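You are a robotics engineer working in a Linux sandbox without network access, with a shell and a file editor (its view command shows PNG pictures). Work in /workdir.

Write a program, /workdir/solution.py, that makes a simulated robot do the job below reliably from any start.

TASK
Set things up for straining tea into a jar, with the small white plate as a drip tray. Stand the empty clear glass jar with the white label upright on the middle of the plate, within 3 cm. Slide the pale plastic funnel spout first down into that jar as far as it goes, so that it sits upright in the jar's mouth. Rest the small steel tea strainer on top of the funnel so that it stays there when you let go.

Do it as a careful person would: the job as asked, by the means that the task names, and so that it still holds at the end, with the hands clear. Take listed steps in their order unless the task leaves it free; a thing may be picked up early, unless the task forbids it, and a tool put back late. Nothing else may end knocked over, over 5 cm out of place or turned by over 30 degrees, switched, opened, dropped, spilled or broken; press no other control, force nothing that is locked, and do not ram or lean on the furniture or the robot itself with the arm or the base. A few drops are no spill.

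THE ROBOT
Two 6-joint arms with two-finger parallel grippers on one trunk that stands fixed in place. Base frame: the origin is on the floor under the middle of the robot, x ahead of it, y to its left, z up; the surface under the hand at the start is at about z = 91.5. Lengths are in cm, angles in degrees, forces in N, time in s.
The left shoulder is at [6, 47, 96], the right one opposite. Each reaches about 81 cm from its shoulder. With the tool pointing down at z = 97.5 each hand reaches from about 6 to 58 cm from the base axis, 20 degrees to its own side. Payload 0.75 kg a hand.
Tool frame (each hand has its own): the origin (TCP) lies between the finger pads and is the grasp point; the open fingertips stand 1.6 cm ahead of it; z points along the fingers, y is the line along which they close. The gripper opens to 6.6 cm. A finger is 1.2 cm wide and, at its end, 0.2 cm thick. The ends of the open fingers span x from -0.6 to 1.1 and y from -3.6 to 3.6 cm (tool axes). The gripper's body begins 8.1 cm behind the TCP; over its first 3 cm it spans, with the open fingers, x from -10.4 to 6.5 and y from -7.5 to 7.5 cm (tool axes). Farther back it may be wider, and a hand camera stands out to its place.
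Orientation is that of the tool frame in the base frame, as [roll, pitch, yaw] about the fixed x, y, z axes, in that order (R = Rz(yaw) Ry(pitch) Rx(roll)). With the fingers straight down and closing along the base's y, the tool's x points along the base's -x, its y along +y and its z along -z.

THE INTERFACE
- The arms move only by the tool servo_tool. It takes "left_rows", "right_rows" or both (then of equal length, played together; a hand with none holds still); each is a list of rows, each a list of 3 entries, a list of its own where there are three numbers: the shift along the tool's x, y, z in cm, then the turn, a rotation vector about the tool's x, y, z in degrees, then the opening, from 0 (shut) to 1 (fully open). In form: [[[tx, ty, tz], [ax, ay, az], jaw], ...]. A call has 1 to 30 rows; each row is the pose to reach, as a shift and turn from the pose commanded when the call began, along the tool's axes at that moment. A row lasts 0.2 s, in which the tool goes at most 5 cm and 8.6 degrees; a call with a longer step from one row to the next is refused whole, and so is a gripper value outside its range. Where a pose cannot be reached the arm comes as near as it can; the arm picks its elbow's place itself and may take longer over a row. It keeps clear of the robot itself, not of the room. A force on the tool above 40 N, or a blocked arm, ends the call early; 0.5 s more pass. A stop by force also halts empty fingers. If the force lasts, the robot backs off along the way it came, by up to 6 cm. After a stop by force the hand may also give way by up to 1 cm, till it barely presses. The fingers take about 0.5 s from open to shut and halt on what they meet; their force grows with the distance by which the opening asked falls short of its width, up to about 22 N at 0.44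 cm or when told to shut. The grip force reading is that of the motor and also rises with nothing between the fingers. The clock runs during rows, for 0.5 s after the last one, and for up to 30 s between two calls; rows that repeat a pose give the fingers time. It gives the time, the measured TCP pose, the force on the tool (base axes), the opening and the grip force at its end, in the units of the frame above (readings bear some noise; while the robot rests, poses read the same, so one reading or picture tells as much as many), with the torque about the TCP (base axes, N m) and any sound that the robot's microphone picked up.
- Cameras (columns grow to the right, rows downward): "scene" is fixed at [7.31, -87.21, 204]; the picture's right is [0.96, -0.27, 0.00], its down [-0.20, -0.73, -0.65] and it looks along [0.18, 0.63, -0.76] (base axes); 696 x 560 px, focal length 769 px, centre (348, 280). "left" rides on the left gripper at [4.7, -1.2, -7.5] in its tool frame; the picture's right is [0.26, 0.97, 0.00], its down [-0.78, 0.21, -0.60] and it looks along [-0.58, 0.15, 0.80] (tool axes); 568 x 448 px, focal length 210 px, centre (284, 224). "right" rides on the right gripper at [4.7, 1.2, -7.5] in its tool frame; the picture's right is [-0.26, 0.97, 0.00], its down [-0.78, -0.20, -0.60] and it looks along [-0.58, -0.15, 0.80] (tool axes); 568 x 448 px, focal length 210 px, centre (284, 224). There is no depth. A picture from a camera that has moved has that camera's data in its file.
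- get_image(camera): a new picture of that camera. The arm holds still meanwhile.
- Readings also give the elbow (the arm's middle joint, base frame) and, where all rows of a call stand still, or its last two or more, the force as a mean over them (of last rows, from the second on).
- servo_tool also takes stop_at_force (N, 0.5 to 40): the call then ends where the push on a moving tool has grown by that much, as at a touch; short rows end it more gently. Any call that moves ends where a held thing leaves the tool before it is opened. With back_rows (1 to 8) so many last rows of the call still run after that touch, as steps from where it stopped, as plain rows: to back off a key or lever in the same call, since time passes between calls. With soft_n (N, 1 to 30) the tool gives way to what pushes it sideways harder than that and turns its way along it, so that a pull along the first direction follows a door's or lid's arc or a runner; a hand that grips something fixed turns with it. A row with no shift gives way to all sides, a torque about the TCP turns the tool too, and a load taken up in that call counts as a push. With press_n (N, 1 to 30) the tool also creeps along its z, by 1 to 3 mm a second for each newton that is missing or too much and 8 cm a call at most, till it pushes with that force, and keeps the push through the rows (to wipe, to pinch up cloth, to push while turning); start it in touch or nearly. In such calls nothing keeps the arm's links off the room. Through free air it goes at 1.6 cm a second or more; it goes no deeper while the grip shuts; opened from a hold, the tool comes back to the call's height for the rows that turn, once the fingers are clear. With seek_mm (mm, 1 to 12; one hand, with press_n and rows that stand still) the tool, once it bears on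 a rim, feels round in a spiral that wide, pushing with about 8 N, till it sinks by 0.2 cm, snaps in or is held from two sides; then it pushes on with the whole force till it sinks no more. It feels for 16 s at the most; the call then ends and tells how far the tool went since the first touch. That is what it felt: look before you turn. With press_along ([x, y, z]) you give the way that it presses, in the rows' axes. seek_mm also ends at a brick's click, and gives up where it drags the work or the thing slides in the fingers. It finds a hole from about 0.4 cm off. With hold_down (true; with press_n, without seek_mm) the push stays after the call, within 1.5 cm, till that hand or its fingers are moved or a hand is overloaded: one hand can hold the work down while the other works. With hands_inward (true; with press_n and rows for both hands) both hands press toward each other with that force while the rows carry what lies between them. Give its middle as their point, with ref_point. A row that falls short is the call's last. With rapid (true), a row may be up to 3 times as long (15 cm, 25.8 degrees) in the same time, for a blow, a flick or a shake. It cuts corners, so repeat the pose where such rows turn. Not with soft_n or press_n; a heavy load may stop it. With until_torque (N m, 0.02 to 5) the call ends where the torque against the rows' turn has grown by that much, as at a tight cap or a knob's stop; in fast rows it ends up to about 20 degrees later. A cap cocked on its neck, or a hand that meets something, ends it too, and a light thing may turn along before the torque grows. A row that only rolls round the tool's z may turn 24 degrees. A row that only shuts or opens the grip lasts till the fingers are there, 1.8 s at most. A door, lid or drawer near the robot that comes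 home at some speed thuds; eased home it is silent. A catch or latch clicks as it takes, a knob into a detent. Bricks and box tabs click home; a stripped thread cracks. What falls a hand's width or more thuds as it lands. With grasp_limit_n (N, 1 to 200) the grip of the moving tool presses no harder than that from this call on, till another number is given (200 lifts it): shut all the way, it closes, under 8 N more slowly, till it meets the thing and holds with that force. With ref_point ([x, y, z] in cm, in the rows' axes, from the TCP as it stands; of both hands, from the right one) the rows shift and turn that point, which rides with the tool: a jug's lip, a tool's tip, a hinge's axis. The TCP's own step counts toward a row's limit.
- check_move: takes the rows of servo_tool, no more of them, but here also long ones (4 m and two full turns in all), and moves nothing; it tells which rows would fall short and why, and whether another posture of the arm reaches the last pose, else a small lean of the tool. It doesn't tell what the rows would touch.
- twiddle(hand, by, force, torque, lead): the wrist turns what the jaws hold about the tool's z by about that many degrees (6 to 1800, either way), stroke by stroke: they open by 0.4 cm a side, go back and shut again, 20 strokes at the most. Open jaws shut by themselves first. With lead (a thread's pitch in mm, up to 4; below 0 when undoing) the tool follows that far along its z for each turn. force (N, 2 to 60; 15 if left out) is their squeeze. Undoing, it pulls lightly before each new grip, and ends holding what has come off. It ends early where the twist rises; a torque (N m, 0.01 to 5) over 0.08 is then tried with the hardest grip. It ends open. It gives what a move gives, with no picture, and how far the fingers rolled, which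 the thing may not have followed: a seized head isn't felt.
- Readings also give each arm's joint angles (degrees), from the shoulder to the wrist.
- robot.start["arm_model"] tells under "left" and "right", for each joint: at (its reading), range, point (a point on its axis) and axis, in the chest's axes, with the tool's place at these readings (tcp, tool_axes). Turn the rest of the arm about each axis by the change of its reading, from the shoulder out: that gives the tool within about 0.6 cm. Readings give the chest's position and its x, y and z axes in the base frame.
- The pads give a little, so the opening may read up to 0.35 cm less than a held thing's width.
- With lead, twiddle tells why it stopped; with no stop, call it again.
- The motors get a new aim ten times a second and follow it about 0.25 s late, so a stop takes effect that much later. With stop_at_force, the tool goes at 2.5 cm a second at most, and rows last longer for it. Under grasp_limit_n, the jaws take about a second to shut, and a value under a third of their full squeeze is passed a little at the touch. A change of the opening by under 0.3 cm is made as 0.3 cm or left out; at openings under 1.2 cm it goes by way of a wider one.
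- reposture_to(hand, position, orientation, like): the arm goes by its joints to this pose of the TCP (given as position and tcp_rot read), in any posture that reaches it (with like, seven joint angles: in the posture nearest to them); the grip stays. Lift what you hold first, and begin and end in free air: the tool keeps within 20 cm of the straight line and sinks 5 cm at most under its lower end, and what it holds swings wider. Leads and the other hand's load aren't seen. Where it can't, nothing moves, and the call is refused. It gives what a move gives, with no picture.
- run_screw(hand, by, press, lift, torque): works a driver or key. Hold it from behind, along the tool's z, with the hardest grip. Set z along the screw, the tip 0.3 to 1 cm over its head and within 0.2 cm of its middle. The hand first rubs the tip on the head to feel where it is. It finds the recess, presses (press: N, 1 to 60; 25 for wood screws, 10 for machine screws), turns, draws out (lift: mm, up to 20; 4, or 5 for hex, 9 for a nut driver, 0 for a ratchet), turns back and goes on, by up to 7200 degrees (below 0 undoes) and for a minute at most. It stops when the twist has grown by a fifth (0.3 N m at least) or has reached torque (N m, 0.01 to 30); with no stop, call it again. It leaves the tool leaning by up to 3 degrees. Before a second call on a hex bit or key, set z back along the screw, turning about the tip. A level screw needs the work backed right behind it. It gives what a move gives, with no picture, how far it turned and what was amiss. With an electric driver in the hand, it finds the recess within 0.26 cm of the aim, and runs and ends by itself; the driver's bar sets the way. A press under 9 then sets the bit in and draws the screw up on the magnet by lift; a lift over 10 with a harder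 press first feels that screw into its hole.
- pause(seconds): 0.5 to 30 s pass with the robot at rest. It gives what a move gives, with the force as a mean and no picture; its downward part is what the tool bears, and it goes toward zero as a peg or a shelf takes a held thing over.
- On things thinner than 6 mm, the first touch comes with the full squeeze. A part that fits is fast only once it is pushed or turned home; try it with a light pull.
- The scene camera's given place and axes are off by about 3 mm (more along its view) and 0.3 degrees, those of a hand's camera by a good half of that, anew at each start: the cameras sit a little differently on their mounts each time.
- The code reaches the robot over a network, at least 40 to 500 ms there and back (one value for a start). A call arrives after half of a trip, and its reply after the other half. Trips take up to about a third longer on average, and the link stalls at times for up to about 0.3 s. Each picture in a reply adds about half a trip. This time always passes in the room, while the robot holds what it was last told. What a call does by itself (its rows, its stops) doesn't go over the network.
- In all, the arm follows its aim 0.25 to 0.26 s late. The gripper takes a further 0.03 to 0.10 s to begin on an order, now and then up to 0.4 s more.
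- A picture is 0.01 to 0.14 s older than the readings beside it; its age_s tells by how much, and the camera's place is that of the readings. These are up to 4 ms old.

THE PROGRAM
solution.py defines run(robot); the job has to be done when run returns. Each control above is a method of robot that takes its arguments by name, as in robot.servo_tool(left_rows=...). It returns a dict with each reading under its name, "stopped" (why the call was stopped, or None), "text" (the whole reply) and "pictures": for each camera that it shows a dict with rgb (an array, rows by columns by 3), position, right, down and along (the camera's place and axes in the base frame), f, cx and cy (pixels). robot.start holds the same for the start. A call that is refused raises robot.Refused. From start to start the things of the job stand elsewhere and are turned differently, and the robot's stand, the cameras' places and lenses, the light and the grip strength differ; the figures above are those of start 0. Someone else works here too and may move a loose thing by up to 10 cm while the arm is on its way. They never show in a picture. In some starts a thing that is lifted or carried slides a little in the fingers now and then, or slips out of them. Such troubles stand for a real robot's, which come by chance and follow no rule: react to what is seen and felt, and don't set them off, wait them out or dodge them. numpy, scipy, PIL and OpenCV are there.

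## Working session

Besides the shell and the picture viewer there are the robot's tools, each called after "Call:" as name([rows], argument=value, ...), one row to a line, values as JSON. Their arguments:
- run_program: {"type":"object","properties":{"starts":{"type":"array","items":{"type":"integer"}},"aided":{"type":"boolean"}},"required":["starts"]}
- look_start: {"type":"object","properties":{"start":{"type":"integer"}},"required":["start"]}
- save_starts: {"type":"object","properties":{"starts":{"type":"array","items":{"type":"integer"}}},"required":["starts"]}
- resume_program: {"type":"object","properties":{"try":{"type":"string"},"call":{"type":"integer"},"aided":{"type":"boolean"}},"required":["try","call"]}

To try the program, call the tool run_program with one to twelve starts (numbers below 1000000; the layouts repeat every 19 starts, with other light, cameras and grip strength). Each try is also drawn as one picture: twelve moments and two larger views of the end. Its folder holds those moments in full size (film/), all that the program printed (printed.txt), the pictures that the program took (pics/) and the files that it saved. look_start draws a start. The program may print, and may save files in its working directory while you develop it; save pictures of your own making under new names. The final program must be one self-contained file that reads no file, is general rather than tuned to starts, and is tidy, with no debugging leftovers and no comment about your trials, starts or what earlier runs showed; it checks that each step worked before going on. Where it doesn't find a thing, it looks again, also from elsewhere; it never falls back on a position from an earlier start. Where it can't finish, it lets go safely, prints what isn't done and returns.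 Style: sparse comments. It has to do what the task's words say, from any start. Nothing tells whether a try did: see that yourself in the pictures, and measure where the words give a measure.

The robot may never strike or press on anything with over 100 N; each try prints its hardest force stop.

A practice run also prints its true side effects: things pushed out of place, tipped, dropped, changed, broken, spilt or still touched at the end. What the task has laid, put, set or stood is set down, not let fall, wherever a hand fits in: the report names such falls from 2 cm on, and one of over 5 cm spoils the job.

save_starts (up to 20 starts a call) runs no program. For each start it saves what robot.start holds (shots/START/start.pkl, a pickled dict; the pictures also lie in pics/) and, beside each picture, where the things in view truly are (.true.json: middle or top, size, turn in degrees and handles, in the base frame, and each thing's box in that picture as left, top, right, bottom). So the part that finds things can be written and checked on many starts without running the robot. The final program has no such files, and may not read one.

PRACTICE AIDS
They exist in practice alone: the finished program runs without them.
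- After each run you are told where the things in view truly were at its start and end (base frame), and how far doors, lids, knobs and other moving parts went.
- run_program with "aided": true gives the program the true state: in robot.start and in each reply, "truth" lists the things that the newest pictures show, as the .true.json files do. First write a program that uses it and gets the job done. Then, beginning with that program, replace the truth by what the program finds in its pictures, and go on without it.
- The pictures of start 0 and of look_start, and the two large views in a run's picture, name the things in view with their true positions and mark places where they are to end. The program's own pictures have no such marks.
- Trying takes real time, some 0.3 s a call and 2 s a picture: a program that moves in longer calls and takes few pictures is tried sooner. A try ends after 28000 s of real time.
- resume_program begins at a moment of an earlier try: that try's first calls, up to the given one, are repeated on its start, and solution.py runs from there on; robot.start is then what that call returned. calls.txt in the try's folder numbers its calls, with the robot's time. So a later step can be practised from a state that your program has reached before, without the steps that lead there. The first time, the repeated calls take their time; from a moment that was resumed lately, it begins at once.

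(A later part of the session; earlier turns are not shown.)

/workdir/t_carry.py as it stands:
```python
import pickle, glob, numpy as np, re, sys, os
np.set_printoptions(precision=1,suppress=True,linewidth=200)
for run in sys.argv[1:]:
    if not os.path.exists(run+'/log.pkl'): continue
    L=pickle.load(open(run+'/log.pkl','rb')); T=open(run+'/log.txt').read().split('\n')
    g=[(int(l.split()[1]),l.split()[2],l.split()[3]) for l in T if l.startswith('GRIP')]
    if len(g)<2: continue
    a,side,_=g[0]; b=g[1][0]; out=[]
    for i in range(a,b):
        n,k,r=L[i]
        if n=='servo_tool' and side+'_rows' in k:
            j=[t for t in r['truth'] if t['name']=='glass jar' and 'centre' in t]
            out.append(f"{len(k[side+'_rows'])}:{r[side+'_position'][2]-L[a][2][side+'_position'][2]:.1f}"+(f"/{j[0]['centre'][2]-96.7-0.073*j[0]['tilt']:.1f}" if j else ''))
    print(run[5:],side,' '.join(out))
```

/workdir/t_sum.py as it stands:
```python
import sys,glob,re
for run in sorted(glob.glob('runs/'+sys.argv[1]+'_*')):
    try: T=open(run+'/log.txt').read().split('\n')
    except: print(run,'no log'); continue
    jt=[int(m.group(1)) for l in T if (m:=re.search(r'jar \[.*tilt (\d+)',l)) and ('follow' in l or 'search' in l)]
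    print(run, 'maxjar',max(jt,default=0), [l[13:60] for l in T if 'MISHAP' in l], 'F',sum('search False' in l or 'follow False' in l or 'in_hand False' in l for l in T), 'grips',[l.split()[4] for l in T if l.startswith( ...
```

Call:
run_program(starts=[124,10,121,16,3,7], aided=true)

```text
start 124: the program ran to its end; ended at 358 s after 154 calls; force stops 0; side effects: none; picture: runs/028_start124/film.png
truly, at the start (base frame, cm): glass jar middle [48.2, 8.0, 96.7], turned -99.0 degrees; side plate middle [41.0, -10.0, 92.0], turned -90.0 degrees; funnel middle [46.0, -28.0, 99.0], turned -90.0 degrees; glass jar top [48.2, 8.0, 91.4], turned -99.0 degrees; tea strainer middle [33.3, 15.5, 93.4], turned -83.0 degrees; tumbler middle [46.0, -28.0, 95.6], turned -90.0 degrees; salt lid middle [62.8, -21.2, 104.8], turned -142.0 degrees; teapot lid middle [57.8, 61.6, 92.5], turned -80.0 degrees; blender plug middle [56.2, -4.3, 92.7], turned -58.0 degrees; scouring sponge middle [53.0, 21.0, 92.4]; salt canister middle [62.8, -21.2, 98.1], turned -142.0 degrees
truly, at the end (base frame, cm): glass jar middle [39.9, -10.0, 97.3], turned -69.0 degrees; side plate middle [41.0, -10.0, 92.0], turned -90.0 degrees; funnel middle [40.0, -10.2, 99.6], turned -86.0 degrees; glass jar top [39.9, -10.0, 92.0], turned -69.0 degrees; tea strainer middle [38.0, -6.3, 106.3], turned -61.0 degrees; front right ring knob middle [31.4, -62.4, 81.2], turned to 0.0 degrees (shut 0.0, open 180.0); front left ring knob middle [31.4, -55.2, 81.2], turned to 0.0 degrees (shut 0.0, open 180.0); rear left ring knob middle [31.4, -69.6, 81.2], turned to 0.0 degrees (shut 0.0, open 180.0); rear right ring knob middle [31.4, -76.8, 81.2], turned to 0.0 degrees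 (shut 0.0, open 180.0); oven heat knob middle [31.4, -84.0, 81.2], turned to 0.0 degrees (shut 0.0, open 220.0); oven lamp knob middle [31.4, -91.2, 81.2], turned to 0.0 degrees (shut 0.0, open 60.0)
truly, parts that move: front right ring knob turns from 0 (shut) to 180 (open) degrees: 0 at the start, 0 to 0 on the way, 0 at the end; front left ring knob turns from 0 (shut) to 180 (open) degrees: 0 at the start, 0 to 0 on the way, 0 at the end; rear left ring knob turns from 0 (shut) to 180 (open) degrees: 0 at the start, 0 to 0 on the way, 0 at the end; rear right ring knob turns from 0 (shut) to 180 (open) degrees: 0 at the start, 0 to 0 on the way, 0 at the end; oven heat knob turns from 0 (shut) to 220 (open) degrees: 0 at the start, 0 to 0 on the way, 0 at the end; oven lamp knob turns from 0 (shut) to 60 (open) degrees: 0 at the start, 0 to 0 on the way, 0 at the end; utensil drawer slides from 0 (shut) to 370 (open) mm: 0 at the start, 0 to 0 on the way, 0 at the end; blender button slides from 0 (shut) to 2 (open) mm: -0 at the start, -0 to -0 on the way, -0 at the end
tilts [0, 0, 4, 10]

start 10: the program ran to its end; ended at 316 s after 127 calls; force stops 0; side effects: none; picture: runs/028_start10/film.png
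truly, at the start (base frame, cm): glass jar middle [48.2, 8.0, 96.7], turned -99.0 degrees; side plate middle [41.0, -10.0, 92.0], turned -90.0 degrees; funnel middle [46.0, -28.0, 99.0], turned -90.0 degrees; glass jar top [48.2, 8.0, 91.4], turned -99.0 degrees; tea strainer middle [33.3, 15.5, 93.4], turned -83.0 degrees; tumbler middle [46.0, -28.0, 95.6], turned -90.0 degrees; salt lid middle [62.8, -21.2, 104.8], turned -142.0 degrees; teapot lid middle [57.8, 61.6, 92.5], turned -80.0 degrees; blender plug middle [56.2, -4.3, 92.7], turned -58.0 degrees; salt canister middle [62.8, -21.2, 98.1], turned -142.0 degrees; scouring sponge middle [53.0, 21.0, 92.4]; tomato middle [62.0, 25.7, 95.5], turned 160.0 degrees
truly, at the end (base frame, cm): glass jar middle [40.9, -10.0, 97.3], turned -70.0 degrees; side plate middle [41.0, -10.0, 92.0], turned -90.0 degrees; funnel middle [40.7, -10.1, 99.6], turned -75.0 degrees; glass jar top [40.9, -10.0, 92.0], turned -70.0 degrees; tea strainer middle [39.3, -6.2, 106.6], turned -70.0 degrees; front right ring knob middle [31.4, -62.4, 81.2], turned to 0.0 degrees (shut 0.0, open 180.0); front left ring knob middle [31.4, -55.2, 81.2], turned to 0.0 degrees (shut 0.0, open 180.0); rear left ring knob middle [31.4, -69.6, 81.2], turned to 0.0 degrees (shut 0.0, open 180.0); rear right ring knob middle [31.4, -76.8, 81.2], turned to 0.0 degrees (shut 0.0, open 180.0); oven heat knob middle [31.4, -84.0, 81.2], turned to 0.0 degrees (shut 0.0, open 220.0); teapot lid middle [57.8, 61.6, 92.5], turned -80.0 degrees; oven lamp knob middle [31.4, -91.2, 81.2], turned to 0.0 degrees (shut 0.0, open 60.0)
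truly, parts that move: front right ring knob turns from 0 (shut) to 180 (open) degrees: 0 at the start, 0 to 0 on the way, 0 at the end; front left ring knob turns from 0 (shut) to 180 (open) degrees: 0 at the start, 0 to 0 on the way, 0 at the end; rear left ring knob turns from 0 (shut) to 180 (open) degrees: 0 at the start, 0 to 0 on the way, 0 at the end; rear right ring knob turns from 0 (shut) to 180 (open) degrees: 0 at the start, 0 to 0 on the way, 0 at the end; oven heat knob turns from 0 (shut) to 220 (open) degrees: 0 at the start, 0 to 0 on the way, 0 at the end; oven lamp knob turns from 0 (shut) to 60 (open) degrees: 0 at the start, 0 to 0 on the way, 0 at the end; utensil drawer slides from 0 (shut) to 370 (open) mm: 0 at the start, 0 to 0 on the way, 0 at the end; blender button slides from 0 (shut) to 2 (open) mm: -0 at the start, -0 to -0 on the way, -0 at the end
tilts [0, 0, 2, 15]

start 121: the program ran to its end; ended at 275 s after 113 calls; force stops 0; side effects: none; picture: runs/028_start121/film.png
truly, at the start (base frame, cm): glass jar middle [46.8, 22.7, 96.7], turned 43.0 degrees; side plate middle [41.0, 5.0, 92.0], turned -90.0 degrees; funnel middle [46.0, -13.0, 99.0], turned -90.0 degrees; glass jar top [46.8, 22.7, 91.4], turned 43.0 degrees; tea strainer middle [36.0, 27.0, 93.4], turned -90.0 degrees; front right ring knob middle [31.4, -47.4, 81.2], turned to 0.0 degrees (shut 0.0, open 180.0); front left ring knob middle [31.4, -40.2, 81.2], turned to 0.0 degrees (shut 0.0, open 180.0); rear left ring knob middle [31.4, -54.6, 81.2], turned to 0.0 degrees (shut 0.0, open 180.0); blender plug middle [56.2, 10.7, 92.7], turned -58.0 degrees; rear right ring knob middle [31.4, -61.8, 81.2], turned to 0.0 degrees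 (shut 0.0, open 180.0); scouring sponge middle [53.0, 36.0, 92.4]; oven heat knob middle [31.4, -69.0, 81.2], turned to 0.0 degrees (shut 0.0, open 220.0); tomato middle [70.7, 19.0, 112.0], turned 61.0 degrees; tomato middle [60.4, 32.4, 95.4], turned 110.0 degrees; tumbler middle [46.0, -13.0, 95.6], turned -90.0 degrees; tomato middle [71.0, 25.2, 112.2], turned 9.0 degrees
truly, at the end (base frame, cm): glass jar middle [41.0, 5.2, 97.3], turned 45.0 degrees; side plate middle [41.0, 5.0, 92.0], turned -90.0 degrees; funnel middle [41.0, 5.4, 99.6], turned -77.0 degrees; tea strainer middle [38.1, 7.9, 106.7], turned -49.0 degrees; rear right ring knob middle [31.4, -61.8, 81.2], turned to 0.0 degrees (shut 0.0, open 180.0); oven heat knob middle [31.4, -69.0, 81.2], turned to 0.0 degrees (shut 0.0, open 220.0); rear left ring knob middle [31.4, -54.6, 81.2], turned to 0.0 degrees (shut 0.0, open 180.0); oven lamp knob middle [31.4, -76.2, 81.2], turned to 0.0 degrees (shut 0.0, open 60.0); front right ring knob middle [31.4, -47.4, 81.2], turned to 0.0 degrees (shut 0.0, open 180.0); front left ring knob middle [31.4, -40.2, 81.2], turned to 0.0 degrees (shut 0.0, open 180.0)
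truly, parts that move: front right ring knob turns from 0 (shut) to 180 (open) degrees: 0 at the start, 0 to 0 on the way, 0 at the end; front left ring knob turns from 0 (shut) to 180 (open) degrees: 0 at the start, 0 to 0 on the way, 0 at the end; rear left ring knob turns from 0 (shut) to 180 (open) degrees: 0 at the start, 0 to 0 on the way, 0 at the end; rear right ring knob turns from 0 (shut) to 180 (open) degrees: 0 at the start, 0 to 0 on the way, 0 at the end; oven heat knob turns from 0 (shut) to 220 (open) degrees: 0 at the start, 0 to 0 on the way, 0 at the end; oven lamp knob turns from 0 (shut) to 60 (open) degrees: 0 at the start, 0 to 0 on the way, 0 at the end; utensil drawer slides from 0 (shut) to 370 (open) mm: 0 at the start, 0 to 0 on the way, 0 at the end; blender button slides from 0 (shut) to 2 (open) mm: -0 at the start, -0 to -0 on the way, -0 at the end
tilts [0, 0, 3, 16]

start 16: the program ran to its end; ended at 255 s after 115 calls; force stops 0; side effects: none; picture: runs/028_start16/film.png
truly, at the start (base frame, cm): glass jar middle [41.4, 21.4, 96.7], turned 15.0 degrees; side plate middle [36.0, 5.0, 92.0], turned -90.0 degrees; funnel middle [41.0, -13.0, 99.0], turned -90.0 degrees; glass jar top [41.4, 21.4, 91.4], turned 15.0 degrees; tea strainer middle [29.2, 28.3, 93.4], turned 100.0 degrees; front left ring knob middle [26.4, -40.2, 81.2], turned to 0.0 degrees (shut 0.0, open 180.0); scouring sponge middle [48.0, 36.0, 92.4]; blender plug middle [51.2, 10.7, 92.7], turned -58.0 degrees; tomato middle [55.4, 32.4, 95.4], turned 110.0 degrees; cooling rack middle [62.8, -59.7, 95.7], turned -90.0 degrees; apricot middle [54.3, 36.6, 94.9], turned -90.0 degrees; tomato middle [65.7, 19.0, 112.0], turned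 61.0 degrees; rye loaf middle [65.0, -59.6, 103.0]; tomato middle [66.0, 25.2, 112.2], turned 9.0 degrees; lime middle [59.6, 26.2, 96.0], turned -89.0 degrees; enamel pan middle [63.1, -51.7, 94.9], turned 88.0 degrees
truly, at the end (base frame, cm): glass jar middle [35.8, 4.9, 97.3], turned 21.0 degrees; side plate middle [36.0, 5.0, 92.0], turned -90.0 degrees; funnel middle [36.1, 4.6, 99.6], turned -85.0 degrees; glass jar top [35.8, 4.9, 92.0], turned 21.0 degrees; tea strainer middle [31.7, 5.8, 106.2], turned -9.0 degrees; rear right ring knob middle [26.4, -61.8, 81.2], turned to 0.0 degrees (shut 0.0, open 180.0); rear left ring knob middle [26.4, -54.6, 81.2], turned to 0.0 degrees (shut 0.0, open 180.0); oven heat knob middle [26.4, -69.0, 81.2], turned to 0.0 degrees (shut 0.0, open 220.0); front right ring knob middle [26.4, -47.4, 81.2], turned to 0.0 degrees (shut 0.0, open 180.0); oven lamp knob middle [26.4, -76.2, 81.2], turned to 0.0 degrees (shut 0.0, open 60.0); front left ring knob middle [26.4, -40.2, 81.2], turned to 0.0 degrees (shut 0.0, open 180.0); teapot lid middle [52.8, 76.6, 92.5], turned -80.0 degrees; scouring sponge middle [48.0, 36.0, 92.4]; cutlery drawer middle [46.1, 50.2, 77.5], slid to 0.0 (shut 0.0, open 37.0)
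truly, parts that move: front left ring knob turns from 0 (shut) to 180 (open) degrees: 0 at the start, 0 to 0 on the way, 0 at the end; cutlery drawer slides from 0 (shut) to 370 (open) mm: 0 at the start, 0 to 0 on the way, 0 at the end; front right ring knob turns from 0 (shut) to 180 (open) degrees: 0 at the start, 0 to 0 on the way, 0 at the end; utensil drawer slides from 0 (shut) to 370 (open) mm: 0 at the start, 0 to 0 on the way, 0 at the end; blender button slides from 0 (shut) to 2 (open) mm: -0 at the start, -0 to -0 on the way, -0 at the end; rear left ring knob turns from 0 (shut) to 180 (open) degrees: 0 at the start, 0 to 0 on the way, 0 at the end; rear right ring knob turns from 0 (shut) to 180 (open) degrees: 0 at the start, 0 to 0 on the way, 0 at the end; oven heat knob turns from 0 (shut) to 220 (open) degrees: 0 at the start, 0 to 0 on the way, 0 at the end
tilts [0, 0, 5, 10]

start 3: the program ran to its end; ended at 276 s after 116 calls; force stops 0; side effects: none; picture: runs/028_start3/film.png
truly, at the start (base frame, cm): glass jar middle [47.9, 24.2, 96.7], turned -84.0 degrees; side plate middle [41.0, 5.0, 92.0], turned -90.0 degrees; funnel middle [46.0, -13.0, 99.0], turned -90.0 degrees; tea strainer middle [36.8, 26.1, 93.4], turned 92.0 degrees; front right ring knob middle [31.4, -47.4, 81.2], turned to 0.0 degrees (shut 0.0, open 180.0); front left ring knob middle [31.4, -40.2, 81.2], turned to 0.0 degrees (shut 0.0, open 180.0); rear left ring knob middle [31.4, -54.6, 81.2], turned to 0.0 degrees (shut 0.0, open 180.0); blender plug middle [56.2, 10.7, 92.7], turned -58.0 degrees; rear right ring knob middle [31.4, -61.8, 81.2], turned to 0.0 degrees (shut 0.0, open 180.0); scouring sponge middle [53.0, 36.0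, 92.4]; tomato middle [60.4, 32.4, 95.4], turned 110.0 degrees; oven heat knob middle [31.4, -69.0, 81.2], turned to 0.0 degrees (shut 0.0, open 220.0); tomato middle [70.7, 19.0, 112.0], turned 61.0 degrees; tomato middle [71.0, 25.2, 112.2], turned 9.0 degrees; apricot middle [59.3, 36.6, 94.9], turned -90.0 degrees; lime middle [64.6, 26.2, 96.0], turned -89.0 degrees
truly, at the end (base frame, cm): glass jar middle [40.8, 4.9, 97.3], turned -78.0 degrees; side plate middle [41.0, 5.0, 92.0], turned -90.0 degrees; funnel middle [40.8, 4.9, 99.6], turned -113.0 degrees; glass jar top [40.8, 4.9, 92.0], turned -78.0 degrees; tea strainer middle [37.1, 6.3, 106.5], turned -19.0 degrees; rear right ring knob middle [31.4, -61.8, 81.2], turned to 0.0 degrees (shut 0.0, open 180.0); rear left ring knob middle [31.4, -54.6, 81.2], turned to 0.0 degrees (shut 0.0, open 180.0); oven heat knob middle [31.4, -69.0, 81.2], turned to 0.0 degrees (shut 0.0, open 220.0); front right ring knob middle [31.4, -47.4, 81.2], turned to 0.0 degrees (shut 0.0, open 180.0); oven lamp knob middle [31.4, -76.2, 81.2], turned to 0.0 degrees (shut 0.0, open 60.0); front left ring knob middle [31.4, -40.2, 81.2], turned to 0.0 degrees (shut 0.0, open 180.0)
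truly, parts that move: front right ring knob turns from 0 (shut) to 180 (open) degrees: 0 at the start, 0 to 0 on the way, 0 at the end; front left ring knob turns from 0 (shut) to 180 (open) degrees: 0 at the start, 0 to 0 on the way, 0 at the end; rear left ring knob turns from 0 (shut) to 180 (open) degrees: 0 at the start, 0 to 0 on the way, 0 at the end; rear right ring knob turns from 0 (shut) to 180 (open) degrees: 0 at the start, 0 to 0 on the way, 0 at the end; oven heat knob turns from 0 (shut) to 220 (open) degrees: 0 at the start, 0 to 0 on the way, 0 at the end; oven lamp knob turns from 0 (shut) to 60 (open) degrees: 0 at the start, 0 to 0 on the way, 0 at the end; utensil drawer slides from 0 (shut) to 370 (open) mm: 0 at the start, 0 to 0 on the way, 0 at the end; blender button slides from 0 (shut) to 2 (open) mm: -0 at the start, -0 to -0 on the way, -0 at the end
tilts [0, 0, 1, 14]

start 7: the program ran to its end; ended at 266 s after 114 calls; force stops 0; side effects: none; picture: runs/028_start7/film.png
truly, at the start (base frame, cm): glass jar middle [46.8, 22.7, 96.7], turned 43.0 degrees; side plate middle [41.0, 5.0, 92.0], turned -90.0 degrees; funnel middle [46.0, -13.0, 99.0], turned -90.0 degrees; glass jar top [46.8, 22.7, 91.4], turned 43.0 degrees; tea strainer middle [36.0, 27.0, 93.4], turned -90.0 degrees; front right ring knob middle [31.4, -47.4, 81.2], turned to 0.0 degrees (shut 0.0, open 180.0); front left ring knob middle [31.4, -40.2, 81.2], turned to 0.0 degrees (shut 0.0, open 180.0); rear left ring knob middle [31.4, -54.6, 81.2], turned to 0.0 degrees (shut 0.0, open 180.0); rear right ring knob middle [31.4, -61.8, 81.2], turned to 0.0 degrees (shut 0.0, open 180.0); blender plug middle [56.2, 10.7, 92.7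], turned -58.0 degrees; scouring sponge middle [53.0, 36.0, 92.4]; oven heat knob middle [31.4, -69.0, 81.2], turned to 0.0 degrees (shut 0.0, open 220.0); tomato middle [60.4, 32.4, 95.4], turned 110.0 degrees; tomato middle [70.7, 19.0, 112.0], turned 61.0 degrees; apricot middle [59.3, 36.6, 94.9], turned -90.0 degrees; cooling rack middle [67.8, -59.7, 95.7], turned -90.0 degrees
truly, at the end (base frame, cm): glass jar middle [41.1, 4.9, 97.3], turned 49.0 degrees; side plate middle [41.0, 5.0, 92.0], turned -90.0 degrees; funnel middle [40.9, 5.2, 99.6], turned -69.0 degrees; glass jar top [41.1, 4.9, 92.0], turned 49.0 degrees; tea strainer middle [38.6, 8.0, 106.8], turned -50.0 degrees; rear right ring knob middle [31.4, -61.8, 81.2], turned to 0.0 degrees (shut 0.0, open 180.0); rear left ring knob middle [31.4, -54.6, 81.2], turned to 0.0 degrees (shut 0.0, open 180.0); oven heat knob middle [31.4, -69.0, 81.2], turned to 0.0 degrees (shut 0.0, open 220.0); front right ring knob middle [31.4, -47.4, 81.2], turned to 0.0 degrees (shut 0.0, open 180.0); oven lamp knob middle [31.4, -76.2, 81.2], turned to 0.0 degrees (shut 0.0, open 60.0); front left ring knob middle [31.4, -40.2, 81.2], turned to 0.0 degrees (shut 0.0, open 180.0)
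truly, parts that move: front right ring knob turns from 0 (shut) to 180 (open) degrees: 0 at the start, 0 to 0 on the way, 0 at the end; front left ring knob turns from 0 (shut) to 180 (open) degrees: 0 at the start, 0 to 0 on the way, 0 at the end; rear left ring knob turns from 0 (shut) to 180 (open) degrees: 0 at the start, 0 to 0 on the way, 0 at the end; rear right ring knob turns from 0 (shut) to 180 (open) degrees: 0 at the start, 0 to 0 on the way, 0 at the end; oven heat knob turns from 0 (shut) to 220 (open) degrees: 0 at the start, 0 to 0 on the way, 0 at the end; oven lamp knob turns from 0 (shut) to 60 (open) degrees: 0 at the start, 0 to 0 on the way, 0 at the end; utensil drawer slides from 0 (shut) to 370 (open) mm: 0 at the start, 0 to 0 on the way, 0 at the end; blender button slides from 0 (shut) to 2 (open) mm: -0 at the start, -0 to -0 on the way, -0 at the end
tilts [0, 0, 3, 17]
```

```bash
cd /workdir; python3 t_sum.py 028; python3 t_carry.py runs/028*; python3 t_b2.py runs/028*
```

```text
runs/028_start10 maxjar 0 [] F 0 grips ['0.53', '0.32', '1.68']
runs/028_start121 maxjar 0 [] F 0 grips ['0.46', '0.38', '1.68']
runs/028_start124 maxjar 0 [] F 1 grips ['0.55', '0.34', '1.69', '1.58']
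runs/028_start16 maxjar 0 [] F 0 grips ['0.48', '0.33', '1.52']
runs/028_start3 maxjar 0 [] F 0 grips ['0.46', '0.32', '1.68']
runs/028_start7 maxjar 0 [] F 0 grips ['0.42', '0.42', '1.69']
028_start10 left 3:0.0/-0.0 6:3.8/2.5 3:3.6/2.4 3:6.4/5.4 2:6.1/4.8 18:4.6/3.6 2:4.2/3.2 4:4.1/4.0 2:3.5/3.5 13:0.5/0.6
028_start121 left 3:0.0/0.0 6:4.7/4.1 2:5.9/5.3 16:4.5/4.7 14:0.4/0.6
028_start124 left 3:0.0/-0.0 6:3.9/3.4 3:4.6/4.2 17:4.7/5.2 2:4.6/5.0 16:0.0/0.6
028_start16 left 3:0.0/0.0 6:5.1/4.1 15:4.3/4.2 12:0.5/0.6
028_start3 left 3:0.0/0.0 6:4.8/4.7 17:4.8/4.8 2:4.4/4.3 16:0.7/0.6
028_start7 left 3:0.0/0.0 6:4.5/4.4 22:3.8/3.8 2:4.5/4.5 13:0.6/0.6
028_start10    arm f  0.03 z -0.11 | perc f  0.37 z  0.17 | true f 0.98 z 106.7 st 16 ft 3 -> f 0.76 z 106.6 st 15 ft 2
028_start121   arm f  0.10 z -0.01 | perc f  0.30 z  0.49 | true f 1.09 z 107.0 st 19 ft 5 -> f 0.94 z 106.7 st 16 ft 3
028_start124   arm f -0.04 z -0.04 | perc f  0.32 z -0.01 | true f 0.96 z 106.6 st 15 ft 1 -> f 0.64 z 106.1 st 7 ft 7
028_start124   arm f -0.14 z  0.06 | perc f -0.09 z -0.02 | true f 1.03 z 106.6 st 15 ft 2 -> f 0.72 z 106.3 st 10 ft 4
028_start16    arm f  0.11 z  0.09 | perc f  0.22 z  0.58 | true f 1.03 z 107.2 st 19 ft 2 -> f 0.69 z 106.2 st 10 ft 5
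028_start3     arm f -0.16 z -0.16 | perc f  0.67 z  0.00 | true f 0.93 z 106.5 st 14 ft 1 -> f 0.93 z 106.5 st 14 ft 1
028_start7     arm f  0.01 z  0.06 | perc f  0.12 z  0.06 | true f 0.90 z 106.8 st 17 ft 4 -> f 0.90 z 106.8 st 17 ft 3
[ -0.01  -0.02   0.27   0.18   0.99 106.77  16.43   2.57] [0.1  0.09 0.22 0.23 0.06 0.23 1.84 1.4 ]
```

```bash
cd /workdir && cut -c1-220 runs/028_start124/log.txt | sed -n 15,200p; cat runs/028_start124/printed.txt
```

```text
go 16 right t31.4 n1 [ 33.36 -16.91 115.85] err [-0.    0.06 -0.06] slack 6.1 F [-10. -13. -12.] o 6.59  
  pic 17 right 110 [-1.   -0.3  -0.92  0.75  0.12  0.22]
go 18 right t36.5 n1 [ 18.1  -59.81 109.44] err [ 0.1   0.19 -0.56] slack 5.6 F [-4.  7. -7.] o 6.59  
  search True [4.99, 4.95, 0.04, 0.03, 0.0, -0.1] [0.29 0.75 1.05 0.44 0.48 0.81 1.17] plate [41.34 -9.56 90.92] yaw 0 up [-0.  0.] ask 1 | d [ 0.33  0.45 -0.08] yaw -90.0 tilt 0 4s
  search True [0.79, 0.14, 0.04, 0.02, -0.02] [0.11 0.25 0.23 0.   0.05 0.12 0.03] jar [48.43  8.37 90.95] yaw -13 up [0. 0.] ask 0 | d [ 0.23  0.37 -0.05] yaw -99.0 tilt 0 3s
  search True [3.04, 3.04, 3.04, 0.1, 0.06] [0.   0.   0.64 0.17 0.77 0.56 0.89] funnel [ 46.46 -27.57 105.84] yaw 0 up [ 1. -1.] ask 1 | d [0.4  0.51 0.04] yaw -90.0 tilt 0 6s
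  search True [1.56, 1.56, 1.56, 0.55, 0.54] [0.52 0.37 0.18 0.   0.   0.12 0.38] strainer [34.25 11.48 94.66] yaw -83 up [-2. 14.] ask 0 | d [ 0.35  0.65 -0.04] yaw -83.0 tilt 0 4s
go 20 left t60.2 n1 [ 46.01  16.3  113.06] err [ 0.02  0.27 -0.52] slack 2.5 F [-18.  12. -13.] o 6.59  
  pic 21 left 98 [-0.19 -2.06  1.37  0.21  0.07  0.1 ]
  search True [0.45, 0.37, 0.37, 0.37, 0.04, -0.14] [0.42 0.03] jar [48.81  8.15 90.99] yaw -2 up [-2.  1.] ask 2 | d [ 0.43  0.22 -0.01] yaw -99.0 tilt 0 1s
PLAN jar left [-3.4   0.22 11.1 ] z [-0.18 -0.75 -0.64] 4.5 0s
go 23 left t65.6 n1 [ 47.13  12.44 108.67] err [ 0.25  0.07 -0.41] slack 4.3 F [-19.   8.  -7.] o 6.59  
  pic 24 left 24 [ 2.64 -2.26  4.16  0.11 -0.05 -0.54]
  search True [0.23, 0.21, 0.07, 0.03, 0.03, -0.01] [ 0.25 -0.02] jar [48.79  8.78 90.84] yaw -13 up [-1. -2.] ask 3 | d [ 0.51  0.54 -0.16] yaw -99.0 tilt 0 1s
  follow True 0.25 [0.25] jar [48.79  8.79 90.84] yaw -13 up [-1. -2.] ask 3 | d [ 0.51  0.55 -0.17] yaw -99.0 tilt 0
go 26 left t69.7 n1 [ 46.41   8.69 106.15] err [ 0.04 -0.21  0.17] slack 0.7 F [-19.  10.  -5.] o 2.79  
  pic 27 left 44 [ 0.84 -1.38  2.03  0.09 -0.1  -0.58]
  search False [0.15, 0.07, 0.06, 0.04, 0.03, 0.03] [ 0.19 -0.04] jar [48.79  8.79 90.84] yaw -13 up [-1. -2.] ask 3 | d [ 0.51  0.55 -0.17] yaw -99.0 tilt 0 2s
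  follow True 0.13 [0.13] jar [48.43  8.83 90.76] yaw -13 up [-1. -2.] ask 3 | d [ 0.15  0.59 -0.25] yaw -99.0 tilt 0
go 29 left t75.0 n2 [ 45.04   9.36 102.31] err [ 0.02 -0.    0.46] slack 3.8 F [ 22. -10.   9.] o 2.81  
go 31 left t77.3 n1 [ 45.     9.4  102.28] err [-0.02  0.04  0.43] slack 3.8 F [-6.  4.  5.] o 2.79  
GRIP 32 left 0 0.55 23.4
go 34 left t82.2 n1 [ 45.16   9.42 106.67] err [ 0.11 -0.13 -0.39] slack 1.8 F [ -6.   1. -10.] o 0.47  
  pic 35 left 50 [ 0.77 -1.57  1.98  0.09 -0.11 -0.57]
  in_hand True 0.21 [0.21] 0.23 jar [47.49  7.46 95.53] yaw -14 up [3. 5.] ask 6 | d [ 0.2   0.36 -0.2 ] yaw -106.0 tilt 5
go 36 right t89.2 n1 [ 31.53 -20.12 114.32] err [-0.1  -0.28 -0.53] slack 9.7 F [-8. -6. -8.] o 6.59  
go 38 left t94.6 n1 [ 37.88  -9.25 106.65] err [0.21 0.04 0.08] slack 2.1 F [-12.  15.  -6.] o 0.46  
  pic 39 left 128 [-1.21 -1.64  1.12  0.   -0.01  0.07]
  in_hand True 0.21 [0.21] 0.19 jar [41.62 -9.7  96.61] yaw 22 up [-3.  7.] ask 7 | d [0.68 0.26 0.16] yaw -71.0 tilt 6
  pic 40 right 81 [-0.85  0.2  -0.32  0.65  0.04  0.06]
  in_hand True 0.21 [ 0.19 -0.03  0.05] 0.2 jar [41.27 -9.59 96.57] yaw 24 up [-2.  6.] ask 6 | d [0.5  0.38 0.14] yaw -71.0 tilt 6
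  follow True 1.68 [0.52 0.59 0.57] plate [41.36 -9.58 90.91] yaw 0 up [-0.  0.] ask 1 | d [ 0.36  0.43 -0.09] yaw -90.0 tilt 0
go 42 left t103.2 n2 [ 37.25  -9.6  102.73] err [-0.38 -0.15  0.79] slack 4.0 F [ 10. -17.  12.] o 0.44  
GRIP 43 left 0.42 2.74 0.0
go 44 left t106.5 n1 [ 38.06  -8.72 107.52] err [ 0.21  0.27 -0.33] slack 2.2 F [-10.  12.  -8.] o 2.74  
go 45 left t108.4 n1 [ 33.67   2.24 114.57] err [-0.19 -0.17 -0.28] slack 6.8 F [ 11. -16.   6.] o 6.59  
  pic 46 left 169 [-1.78 -1.78  0.3   0.01 -0.11  0.33]
  pic 47 right 88 [-0.8   0.13 -0.34  0.64  0.03  0.04]
  follow True 1.8 [0.8 0.6 0.4] plate [41.41 -9.56 90.9 ] yaw 0 up [-0.  0.] ask 0 | d [ 0.41  0.44 -0.1 ] yaw -90.0 tilt 0
  follow True 0.84 [0.43 0.33 0.08] jar [40.36 -9.55 91.7 ] yaw 18 up [0. 0.] ask 0 | d [0.47 0.36 0.1 ] yaw -69.0 tilt 0
go 49 left t117.8 n1 [ 18.07  60.99 109.52] err [ 0.07  0.99 -0.48] slack 5.9 F [-5. -7. -7.] o 6.59  
go 50 right t121.2 n1 [ 40.11 -27.02 123.61] err [0.14 0.05 0.35] slack 3.1 F [-14. -10. -17.] o 6.59  
  pic 51 right 83 [-0.77  1.02 -1.05  1.21  0.15  0.72]
  search True [1.28, 1.28, 1.28, 1.27, 1.26, 0.17] [0.41 0.87] funnel [ 46.59 -27.54 105.91] yaw 0 up [-1.  2.] ask 2 | d [0.66 0.21 0.11] yaw -90.0 tilt 0 2s
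PLAN funnel right [-4.55 -0.   -0.45] z [ 0.35  0.14 -0.93] 5.5 0s
go 53 right t129.6 n1 [ 38.78 -28.14 113.4 ] err [-0.13 -0.01 -0.39] slack 11.9 F [11.  8.  8.] o 6.59  
  pic 54 right 66 [-1.04  0.16 -0.58  0.66  0.29  0.23]
  search True [1.55, 1.55, 1.55, 1.55, 1.54, 1.42] [0.68 0.87] funnel [ 46.5  -27.49 105.92] yaw -0 up [ 0. -0.] ask 1 | d [0.45 0.54 0.12] yaw -90.0 tilt 0 2s
  follow True 0.67 [0.67] funnel [ 46.47 -27.52 106.02] yaw -0 up [ 0. -0.] ask 1 | d [0.41 0.52 0.22] yaw -90.0 tilt 0
go 56 right t134.2 n1 [ 40.51 -27.69 109.63] err [-0.   -0.16  0.06] slack 12.4 F [2. 2. 7.] o 3.31  
  pic 57 right 47 [-1.1   0.35 -0.42  0.62  0.29  0.22]
  search True [1.51, 1.51, 1.51, 1.5, 1.5, 1.22] [0.69 0.81] funnel [ 46.57 -27.54 105.97] yaw 0 up [ 1. -1.] ask 1 | d [0.5  0.58 0.17] yaw -90.0 tilt 0 2s
  follow True 0.7 [0.7] funnel [ 46.61 -27.54 105.98] yaw 0 up [ 1. -1.] ask 1 | d [0.54 0.57 0.18] yaw -90.0 tilt 0
go 59 right t140.2 n2 [ 41.97 -27.48 105.48] err [-0.08  0.06 -0.09] slack 10.9 F [1. 1. 7.] o 3.31  
go 60 right t141.3 n1 [ 42.1  -27.53 105.58] err [0.05 0.01 0.01] slack 10.9 F [-11.  -6.  -7.] o 3.31  
GRIP 61 right 0 0.34 24.1
go 62 right t145.6 n1 [ 42.19 -27.49 115.71] err [ 0.02  0.06 -0.03] slack 9.8 F [-11.  -6. -11.] o 0.34  
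  pic 63 right 54 [-1.03  0.44 -0.74  0.7   0.3   0.21]
  in_hand True 0.6 [0.6] 0.61 funnel [ 46.71 -27.56 115.79] yaw -1 up [ 4. -3.] ask 5 | d [0.46 0.44 0.11] yaw -90.0 tilt 4
go 64 left t153.7 n1 [ 33.68   2.72 114.15] err [-0.23  0.29 -0.71] slack 6.8 F [-9. 14. -8.] o 6.59  
go 65 right t158.3 n3 [ 36.    -9.27 118.09] err [ 0.04  0.24 -0.03] slack 3.3 F [ -9. -17. -17.] o 0.34  
  pic 66 right 49 [-0.69 -0.13 -0.92  0.71  0.25  0.35]
  in_hand True 0.59 [0.59] 0.61 funnel [ 40.4   -9.37 118.65] yaw 1 up [-1. -0.] ask 1 | d [0.42 0.43 0.05] yaw -90.0 tilt 2
  pic 67 left 148 [-1.75 -1.78  0.31  0.01 -0.1   0.34]
  in_hand True 1.5 [0.54 0.8  0.16] 1.49 funnel [ 40.59  -9.32 118.49] yaw -2 up [-1.  0.] ask 1 | d [ 0.55  0.34 -0.11] yaw -90.0 tilt 2
  follow True 0.96 [0.47 0.42 0.07] jar [40.35 -9.59 91.64] yaw 20 up [0. 0.] ask 0 | d [0.47 0.32 0.04] yaw -69.0 tilt 0
go 70 right t169.0 n3 [ 35.77  -9.82 108.46] err [-0.03 -0.08  0.04] slack 9.9 F [ 4.  5. -3.] o 0.34  
  pic 71 right 20 [-0.89 -0.17 -0.47  0.6   0.27  0.45]
  in_hand True 0.65 [0.65] 0.63 funnel [ 40.08  -9.73 108.94] yaw 1 up [0. 0.] ask 0 | d [0.27 0.34 0.24] yaw -87.0 tilt 1
  pic 72 left 114 [-1.77 -1.79  0.3   0.01 -0.11  0.35]
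  in_hand True 1.29 [0.6  0.69 0.  ] 1.29 funnel [ 40.18  -9.62 108.77] yaw 1 up [-1.  1.] ask 1 | d [ 0.47  0.32 -0.03] yaw -87.0 tilt 1
  follow True 0.61 [0.19 0.34 0.08] jar [40.35 -9.63 91.55] yaw 18 up [0. 0.] ask 0 | d [ 0.46  0.28 -0.05] yaw -69.0 tilt 0
go 74 right t177.3 n2 [ 35.77  -9.64 106.44] err [-0.07  0.05  0.24] slack 11.0 F [0. 2. 6.] o 0.34  
go 75 right t178.5 n1 [ 35.86  -9.68 106.3 ] err [0.02 0.01 0.1 ] slack 11.0 F [ -9. -12.  -5.] o 0.34  
GRIP 76 right 0.5 3.34 0.1
go 77 right t182.8 n1 [ 33.93  -9.57 111.26] err [ 0.14  0.26 -0.14] slack 8.8 F [ 2.  0. -8.] o 3.34  
go 78 right t186.5 n1 [ 31.64 -20.23 114.87] err [-0.05 -0.4   0.01] slack 9.6 F [6. 8. 9.] o 6.59  
  pic 79 left 112 [-1.74 -1.77  0.29  0.02 -0.11  0.35]
  pic 80 right 99 [-0.85  0.18 -0.3   0.63  0.01  0.04]
  follow True 1.66 [0.71 0.54 0.41] plate [41.41 -9.57 90.89] yaw 0 up [-0.  0.] ask 0 | d [ 0.41  0.43 -0.11] yaw -90.0 tilt 0
  follow True 0.61 [0.35 0.18 0.07] jar [40.38 -9.39 91.83] yaw 26 up [ 0. -1.] ask 1 | d [0.48 0.37 0.23] yaw -69.0 tilt 0
  follow True 1.46 [ 0.83  0.63 -0.  ] funnel [ 40.47  -9.56 106.37] yaw 0 up [0. 0.] ask 0 | d [ 0.57  0.39 -0.03] yaw -88.0 tilt 0
go 82 right t196.0 n1 [ 17.75 -60.26 109.33] err [-0.25 -0.26 -0.67] slack 5.6 F [-3.  5. -9.] o 6.59  
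go 83 left t199.0 n1 [ 34.11  12.84 113.04] err [ 0.07 -0.09  0.2 ] slack 3.1 F [-11.  12. -10.] o 6.59  
  pic 84 left 148 [-0.93 -2.31  1.12  0.14 -0.29 -0.06]
  search True [0.45, 0.45, 0.25, 0.25, 0.22, 0.19] [0.35 0.1 ] strainer [34.23 11.5  94.87] yaw -83 up [-2. 15.] ask 1 | d [0.34 0.63 0.07] yaw -83.0 tilt 0 1s
PLAN strainer left [-8.   0.   0.6] z [ 0.1  -0.77 -0.63] 4.4 0s
go 86 left t204.1 n1 [32.08 26.32 98.89] err [-0.24  0.07 -0.03] slack 3.6 F [ 3. -3.  3.] o 6.59  
  pic 87 left 58 [ 1.76 -0.96  1.05  0.25  0.5  -0.57]
  search True [0.58, 0.55, 0.55, 0.55, 0.11, 0.1] [0.31 0.26] strainer [34.32 11.39 94.32] yaw -83 up [ 0. 13.] ask 2 | d [ 0.42  0.58 -0.28] yaw -83.0 tilt 0 1s
  follow True 0.31 [0.31] strainer [34.14 11.33 94.28] yaw -83 up [ 0. 13.] ask 2 | d [ 0.24  0.52 -0.32] yaw -83.0 tilt 0
go 89 left t207.9 n1 [33.02 22.25 95.63] err [ 0.13 -0.09 -0.17] slack 3.9 F [-10.   6.   2.] o 4.6  
  pic 90 left 31 [ 1.64 -1.07  0.92  0.22  0.48 -0.57]
  search True [0.56, 0.52, 0.52, 0.3, 0.11, 0.09] [0.37 0.2 ] strainer [34.39 11.3  94.3 ] yaw -82 up [-1. 12.] ask 2 | d [ 0.45  0.51 -0.2 ] yaw -83.0 tilt 0 1s
  follow True 0.37 [0.37] strainer [34.39 11.31 94.3 ] yaw -82 up [-1. 12.] ask 2 | d [ 0.44  0.52 -0.2 ] yaw -83.0 tilt 0
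go 92 left t212.4 n2 [33.37 19.25 93.3 ] err [0.06 0.06 0.08] slack 4.0 F [-9.  6.  2.] o 4.6  
go 93 left t213.6 n1 [33.37 19.12 93.14] err [ 0.06 -0.07 -0.08] slack 4.0 F [-9.  5.  2.] o 4.6  
GRIP 94 left 0 1.69 23.8
go 95 left t216.9 n1 [33.35 19.07 97.  ] err [-0.07 -0.02 -0.15] slack 5.0 F [  2.  -2. -10.] o 1.69  
  pic 96 left 45 [ 1.43 -1.55  1.02  0.2   0.43 -0.41]
  in_hand True 0.21 [0.21] 0.22 strainer [34.47 11.18 98.25] yaw -81 up [-2. 12.] ask 2 | d [ 0.47  0.58 -0.28] yaw -82.0 tilt 1
go 97 right t223.8 n1 [ 32.52 -18.89 120.85] err [-0.22 -0.15 -0.17] slack 10.7 F [-6. -6. -6.] o 6.59  
go 98 left t230.7 n3 [ 37.92  -2.46 111.36] err [ 0.08 -0.21 -0.01] slack 4.4 F [-12.  18. -11.] o 1.69  
  pic 99 left 68 [-1.32 -1.65  0.81  0.12 -0.08  0.19]
  in_hand True 0.21 [0.21] 0.21 strainer [ 40.22 -10.74 112.26] yaw -72 up [-8.  4.] ask 10 | d [ 0.49  0.55 -0.27] yaw -71.0 tilt 7
  pic 100 right 155 [-0.88  0.24 -0.71  0.74  0.09  0.13]
  in_hand True 0.37 [0.2  0.14 0.03] 0.39 strainer [ 40.29 -10.85 112.36] yaw -71 up [-8.  6.] ask 9 | d [ 0.56  0.43 -0.29] yaw -71.0 tilt 7
  follow True 1.04 [ 0.5   0.57 -0.02] funnel [ 40.34  -9.56 106.42] yaw 0 up [ 0. -1.] ask 1 | d [0.44 0.5  0.02] yaw -88.0 tilt 0
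go 102 left t238.3 n2 [ 37.98  -2.03 109.  ] err [0.07 0.08 0.05] slack 2.8 F [-14.  17. -10.] o 1.69  
  pic 103 left 58 [-1.28 -1.81  1.05  0.08 -0.06  0.07]
  in_hand True 0.21 [0.21] 0.19 strainer [ 40.65  -9.67 107.69] yaw -69 up [-5. -5.] ask 19 | d [ 0.53  0.59 -0.33] yaw -71.0 tilt 17
  pic 104 right 151 [-0.91  0.25 -0.73  0.76  0.12  0.13]
  in_hand True 0.32 [ 0.19  0.14 -0.01] 0.33 strainer [ 40.45  -9.45 107.92] yaw -69 up [ 0. -4.] ask 19 | d [ 0.32  0.81 -0.01] yaw -71.0 tilt 17
  follow True 0.93 [0.31 0.53 0.08] funnel [ 40.39  -9.52 106.38] yaw 0 up [ 1. -0.] ask 1 | d [ 0.43  0.53 -0.02] yaw -88.0 tilt 0
go 106 left t245.9 n2 [ 38.26  -2.65 107.39] err [ 0.07 -0.02  0.23] slack 3.0 F [-14.  20.  -8.] o 1.69  
go 107 left t247.1 n1 [ 38.16  -2.6  107.12] err [-0.03  0.03 -0.04] slack 3.0 F [ 7. -6.  9.] o 1.69  
GRIP 108 left 0.7 4.6 0.0
go 109 left t251.0 n1 [ 37.8    0.24 110.51] err [ 0.15 -0.27 -1.12] slack 2.9 F [ 2. -4. -6.] o 4.6  
go 110 left t252.8 n1 [ 33.69   2.56 114.8 ] err [-0.22  0.15 -0.05] slack 6.8 F [ 12. -16.  10.] o 6.59  
go 111 right t254.2 n1 [ 31.72 -19.83 114.55] err [ 0.02  0.01 -0.3 ] slack 9.6 F [ 6. 10.  9.] o 6.59  
  pic 112 left 107 [-1.78 -1.77  0.31  0.02 -0.07  0.35]
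  pic 113 right 109 [-0.77  0.21 -0.29  0.66 -0.01  0.06]
  follow True 1.46 [0.59 0.49 0.39] plate [41.41 -9.55 90.89] yaw 0 up [-0.  0.] ask 0 | d [ 0.41  0.45 -0.11] yaw -90.0 tilt 0
  follow True 0.4 [0.2 0.2 0. ] jar [40.3  -9.57 91.7 ] yaw 21 up [ 1. -0.] ask 1 | d [0.48 0.42 0.1 ] yaw -69.0 tilt 0
  follow True 1.29 [ 0.71  0.58 -0.  ] funnel [ 40.35  -9.37 106.32] yaw 0 up [-2.  6.] ask 6 | d [ 0.53  0.39 -0.03] yaw -88.0 tilt 7
  follow True 0.41 [0.37 0.04 0.  ] strainer [ 40.3   -9.86 106.33] yaw -71 up [-3.  3.] ask 11 | d [ 0.18  0.73 -0.14] yaw -70.0 tilt 7
go 115 left t265.3 n1 [ 17.76  60.65 109.63] err [-0.24  0.65 -0.37] slack 5.9 F [-4. -7. -7.] o 6.59  
go 116 right t267.9 n1 [ 32.59 -12.06 122.88] err [-0.07  0.22  0.1 ] slack 2.0 F [ -7. -17. -19.] o 6.59  
  pic 117 right 206 [-0.53 -0.41 -1.17  0.58  0.14  0.24]
go 118 right t272.1 n1 [ 37.94 -17.67 122.77] err [ 0.05 -0.13 -0.02] slack 2.6 F [-9. -5. -9.] o 6.59  
  pic 119 right 109 [-1.26  0.25 -1.05  0.62  0.25  0.1 ]
  search True [0.8, 0.16, 0.15, 0.14, 0.14, 0.13] [0.32 0.23 0.25] strainer [ 40.3   -9.76 106.34] yaw -69 up [-3.  4.] ask 10 | d [ 0.06  0.78 -0.24] yaw -70.0 tilt 7 4s
PLAN strainer left [-8.   0.   0.6] z [ 0.25 -0.6  -0.76] 4.8 0s
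go 121 right t283.4 n1 [ 18.02 -59.81 109.13] err [ 0.02  0.19 -0.87] slack 5.6 F [-1.  4.  0.] o 6.59  
go 122 left t289.9 n1 [ 35.03   3.45 112.4 ] err [-0.12  0.37 -0.76] slack 7.6 F [-9. 13. -7.] o 6.59  
  pic 123 left 71 [-1.3  -1.84  0.71  0.04 -0.07  0.3 ]
  search True [0.35, 0.25, 0.16, 0.15, 0.14, 0.13] [0.35 0.  ] strainer [ 40.33  -9.97 106.34] yaw -70 up [-4.  4.] ask 10 | d [ 0.17  0.59 -0.29] yaw -70.0 tilt 7 3s
  follow True 0.35 [0.35] strainer [ 40.35 -10.02 106.33] yaw -70 up [-4.  4.] ask 10 | d [ 0.19  0.54 -0.31] yaw -70.0 tilt 7
go 125 left t296.2 n1 [ 36.49  -0.14 109.46] err [ 0.   -0.17  0.1 ] slack 7.6 F [-8. 13. -4.] o 4.6  
  pic 126 left 66 [-1.36 -1.8   0.56  0.   -0.1   0.31]
  search True [0.33, 0.23, 0.17, 0.15, 0.15, 0.13] [ 0.33 -0.  ] strainer [ 40.36 -10.12 106.3 ] yaw -71 up [-4.  3.] ask 11 | d [ 0.27  0.47 -0.26] yaw -70.0 tilt 7 3s
  follow True 0.33 [0.33] strainer [ 40.36 -10.13 106.3 ] yaw -71 up [-4.  3.] ask 11 | d [ 0.27  0.47 -0.26] yaw -70.0 tilt 7
go 128 left t302.2 n2 [ 37.77  -2.66 106.16] err [ 0.08 -0.1  -0.12] slack 6.5 F [-9. 16. -4.] o 4.6  
go 130 left t304.5 n1 [ 37.59  -2.66 105.75] err [-0.1  -0.1  -0.53] slack 6.5 F [  9. -13.   3.] o 4.6  
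GRIP 131 left 0 1.58 24.6
go 132 left t307.8 n1 [ 37.58  -2.61 110.21] err [-0.05  0.01  0.44] slack 4.5 F [-12.  15. -10.] o 1.58  
  pic 133 left 78 [-1.36 -1.78  0.71  0.01 -0.12  0.27]
  in_hand True 0.19 [0.19] 0.19 strainer [ 40.37 -10.04 110.84] yaw -68 up [-2.  6.] ask 8 | d [ 0.47  0.55 -0.3 ] yaw -68.0 tilt 6
go 134 right t314.6 n1 [ 32.96 -18.86 120.99] err [ 0.22 -0.14 -0.03] slack 10.9 F [-8. -7. -9.] o 6.59  
go 136 left t317.0 n1 [ 37.92  -2.49 111.  ] err [-0.05 -0.07  0.05] slack 3.9 F [ 3. -3.  7.] o 1.58  
  pic 137 left 69 [-1.38 -1.78  0.83 -0.01 -0.11  0.26]
  in_hand True 0.19 [0.19] 0.19 strainer [ 40.46  -9.94 111.54] yaw -70 up [-2.  5.] ask 9 | d [ 0.4   0.61 -0.33] yaw -70.0 tilt 6
  pic 138 right 157 [-0.89  0.28 -0.74  0.73  0.09  0.1 ]
  in_hand True 0.35 [0.16 0.17 0.02] 0.35 strainer [ 40.49  -9.89 111.98] yaw -69 up [-3.  7.] ask 7 | d [0.44 0.6  0.03] yaw -70.0 tilt 7
  follow True 1.06 [ 0.51  0.59 -0.04] funnel [ 40.2   -9.29 106.35] yaw 0 up [-2.  7.] ask 7 | d [0.39 0.52 0.  ] yaw -87.0 tilt 7
go 140 left t325.3 n2 [ 36.76  -3.1  108.23] err [-0.07 -0.05 -0.05] slack 2.4 F [-12.  21. -12.] o 1.58  
  pic 141 left 43 [-1.61 -1.87  0.52 -0.03 -0.12  0.24]
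  in_hand True 0.21 [0.21] 0.21 strainer [ 40.46 -10.23 107.86] yaw -61 up [-2. -1.] ask 14 | d [ 0.51  0.55 -0.26] yaw -62.0 tilt 16
  pic 142 right 129 [-0.89  0.32 -0.71  0.75  0.12  0.1 ]
  in_hand True 0.39 [0.18 0.21 0.  ] 0.39 strainer [ 40.33 -10.08 108.06] yaw -61 up [ 1. -1.] ask 15 | d [0.34 0.77 0.06] yaw -62.0 tilt 16
  follow True 0.92 [0.28 0.64 0.  ] funnel [ 40.39  -9.31 106.39] yaw 3 up [-2.  7.] ask 7 | d [0.5  0.48 0.04] yaw -87.0 tilt 7
go 144 left t333.1 n2 [ 37.28  -3.34 107.18] err [0.12 0.02 0.35] slack 1.7 F [-14.  21.  -9.] o 1.58  
go 145 left t334.3 n1 [ 37.18  -3.19 106.89] err [0.02 0.17 0.06] slack 1.7 F [-13.  21.  -6.] o 1.58  
GRIP 146 left 0.7 4.58 0.1
go 147 left t337.9 n1 [ 35.86  -1.21 110.47] err [ 0.07 -0.06 -0.51] slack 2.3 F [ 16. -24.  12.] o 4.58  
go 148 left t339.5 n1 [ 33.88   2.43 115.19] err [-0.03 -0.    0.34] slack 6.8 F [ 11. -16.  10.] o 6.57  
go 149 right t340.9 n1 [ 31.72 -20.   114.61] err [ 0.02 -0.17 -0.25] slack 9.6 F [8. 8. 8.] o 6.59  
  pic 150 left 109 [-1.75 -1.81  0.37 -0.02 -0.08  0.35]
  pic 151 right 106 [-0.83  0.22 -0.34  0.64  0.02  0.08]
  follow True 1.42 [0.53 0.49 0.4 ] plate [41.4  -9.56 90.91] yaw 0 up [-0.  0.] ask 0 | d [ 0.39  0.45 -0.09] yaw -90.0 tilt 0
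  follow True 0.33 [0.14 0.18 0.01] jar [40.32 -9.33 91.69] yaw 23 up [ 1. -2.] ask 2 | d [0.5  0.46 0.08] yaw -69.0 tilt 0
  follow True 1.29 [ 0.72  0.57 -0.  ] funnel [ 40.3   -9.39 106.36] yaw 3 up [-0.  4.] ask 4 | d [ 0.35  0.34 -0.03] yaw -86.0 tilt 4
  follow True 0.42 [0.28 0.14 0.  ] strainer [ 40.8  -10.07 106.76] yaw -61 up [-1.  4.] ask 11 | d [0.46 0.49 0.03] yaw -61.0 tilt 10
go 153 left t351.9 n1 [ 17.73  60.42 109.12] err [-0.27  0.42 -0.88] slack 5.9 F [-4. -6. -6.] o 6.57  
go 154 right t357.6 n1 [ 18.01 -60.26 109.7 ] err [ 0.01 -0.26 -0.3 ] slack 5.6 F [ -3.   6. -10.] o 6.59  
END side plate [41.0, -10.0, 92.0] 0
END glass jar [39.9, -10.0, 97.3] 0
END funnel [40.0, -10.2, 99.6] 4
END tea strainer [38.0, -6.3, 106.3] 10
tilts [0, 0, 4, 10]
```

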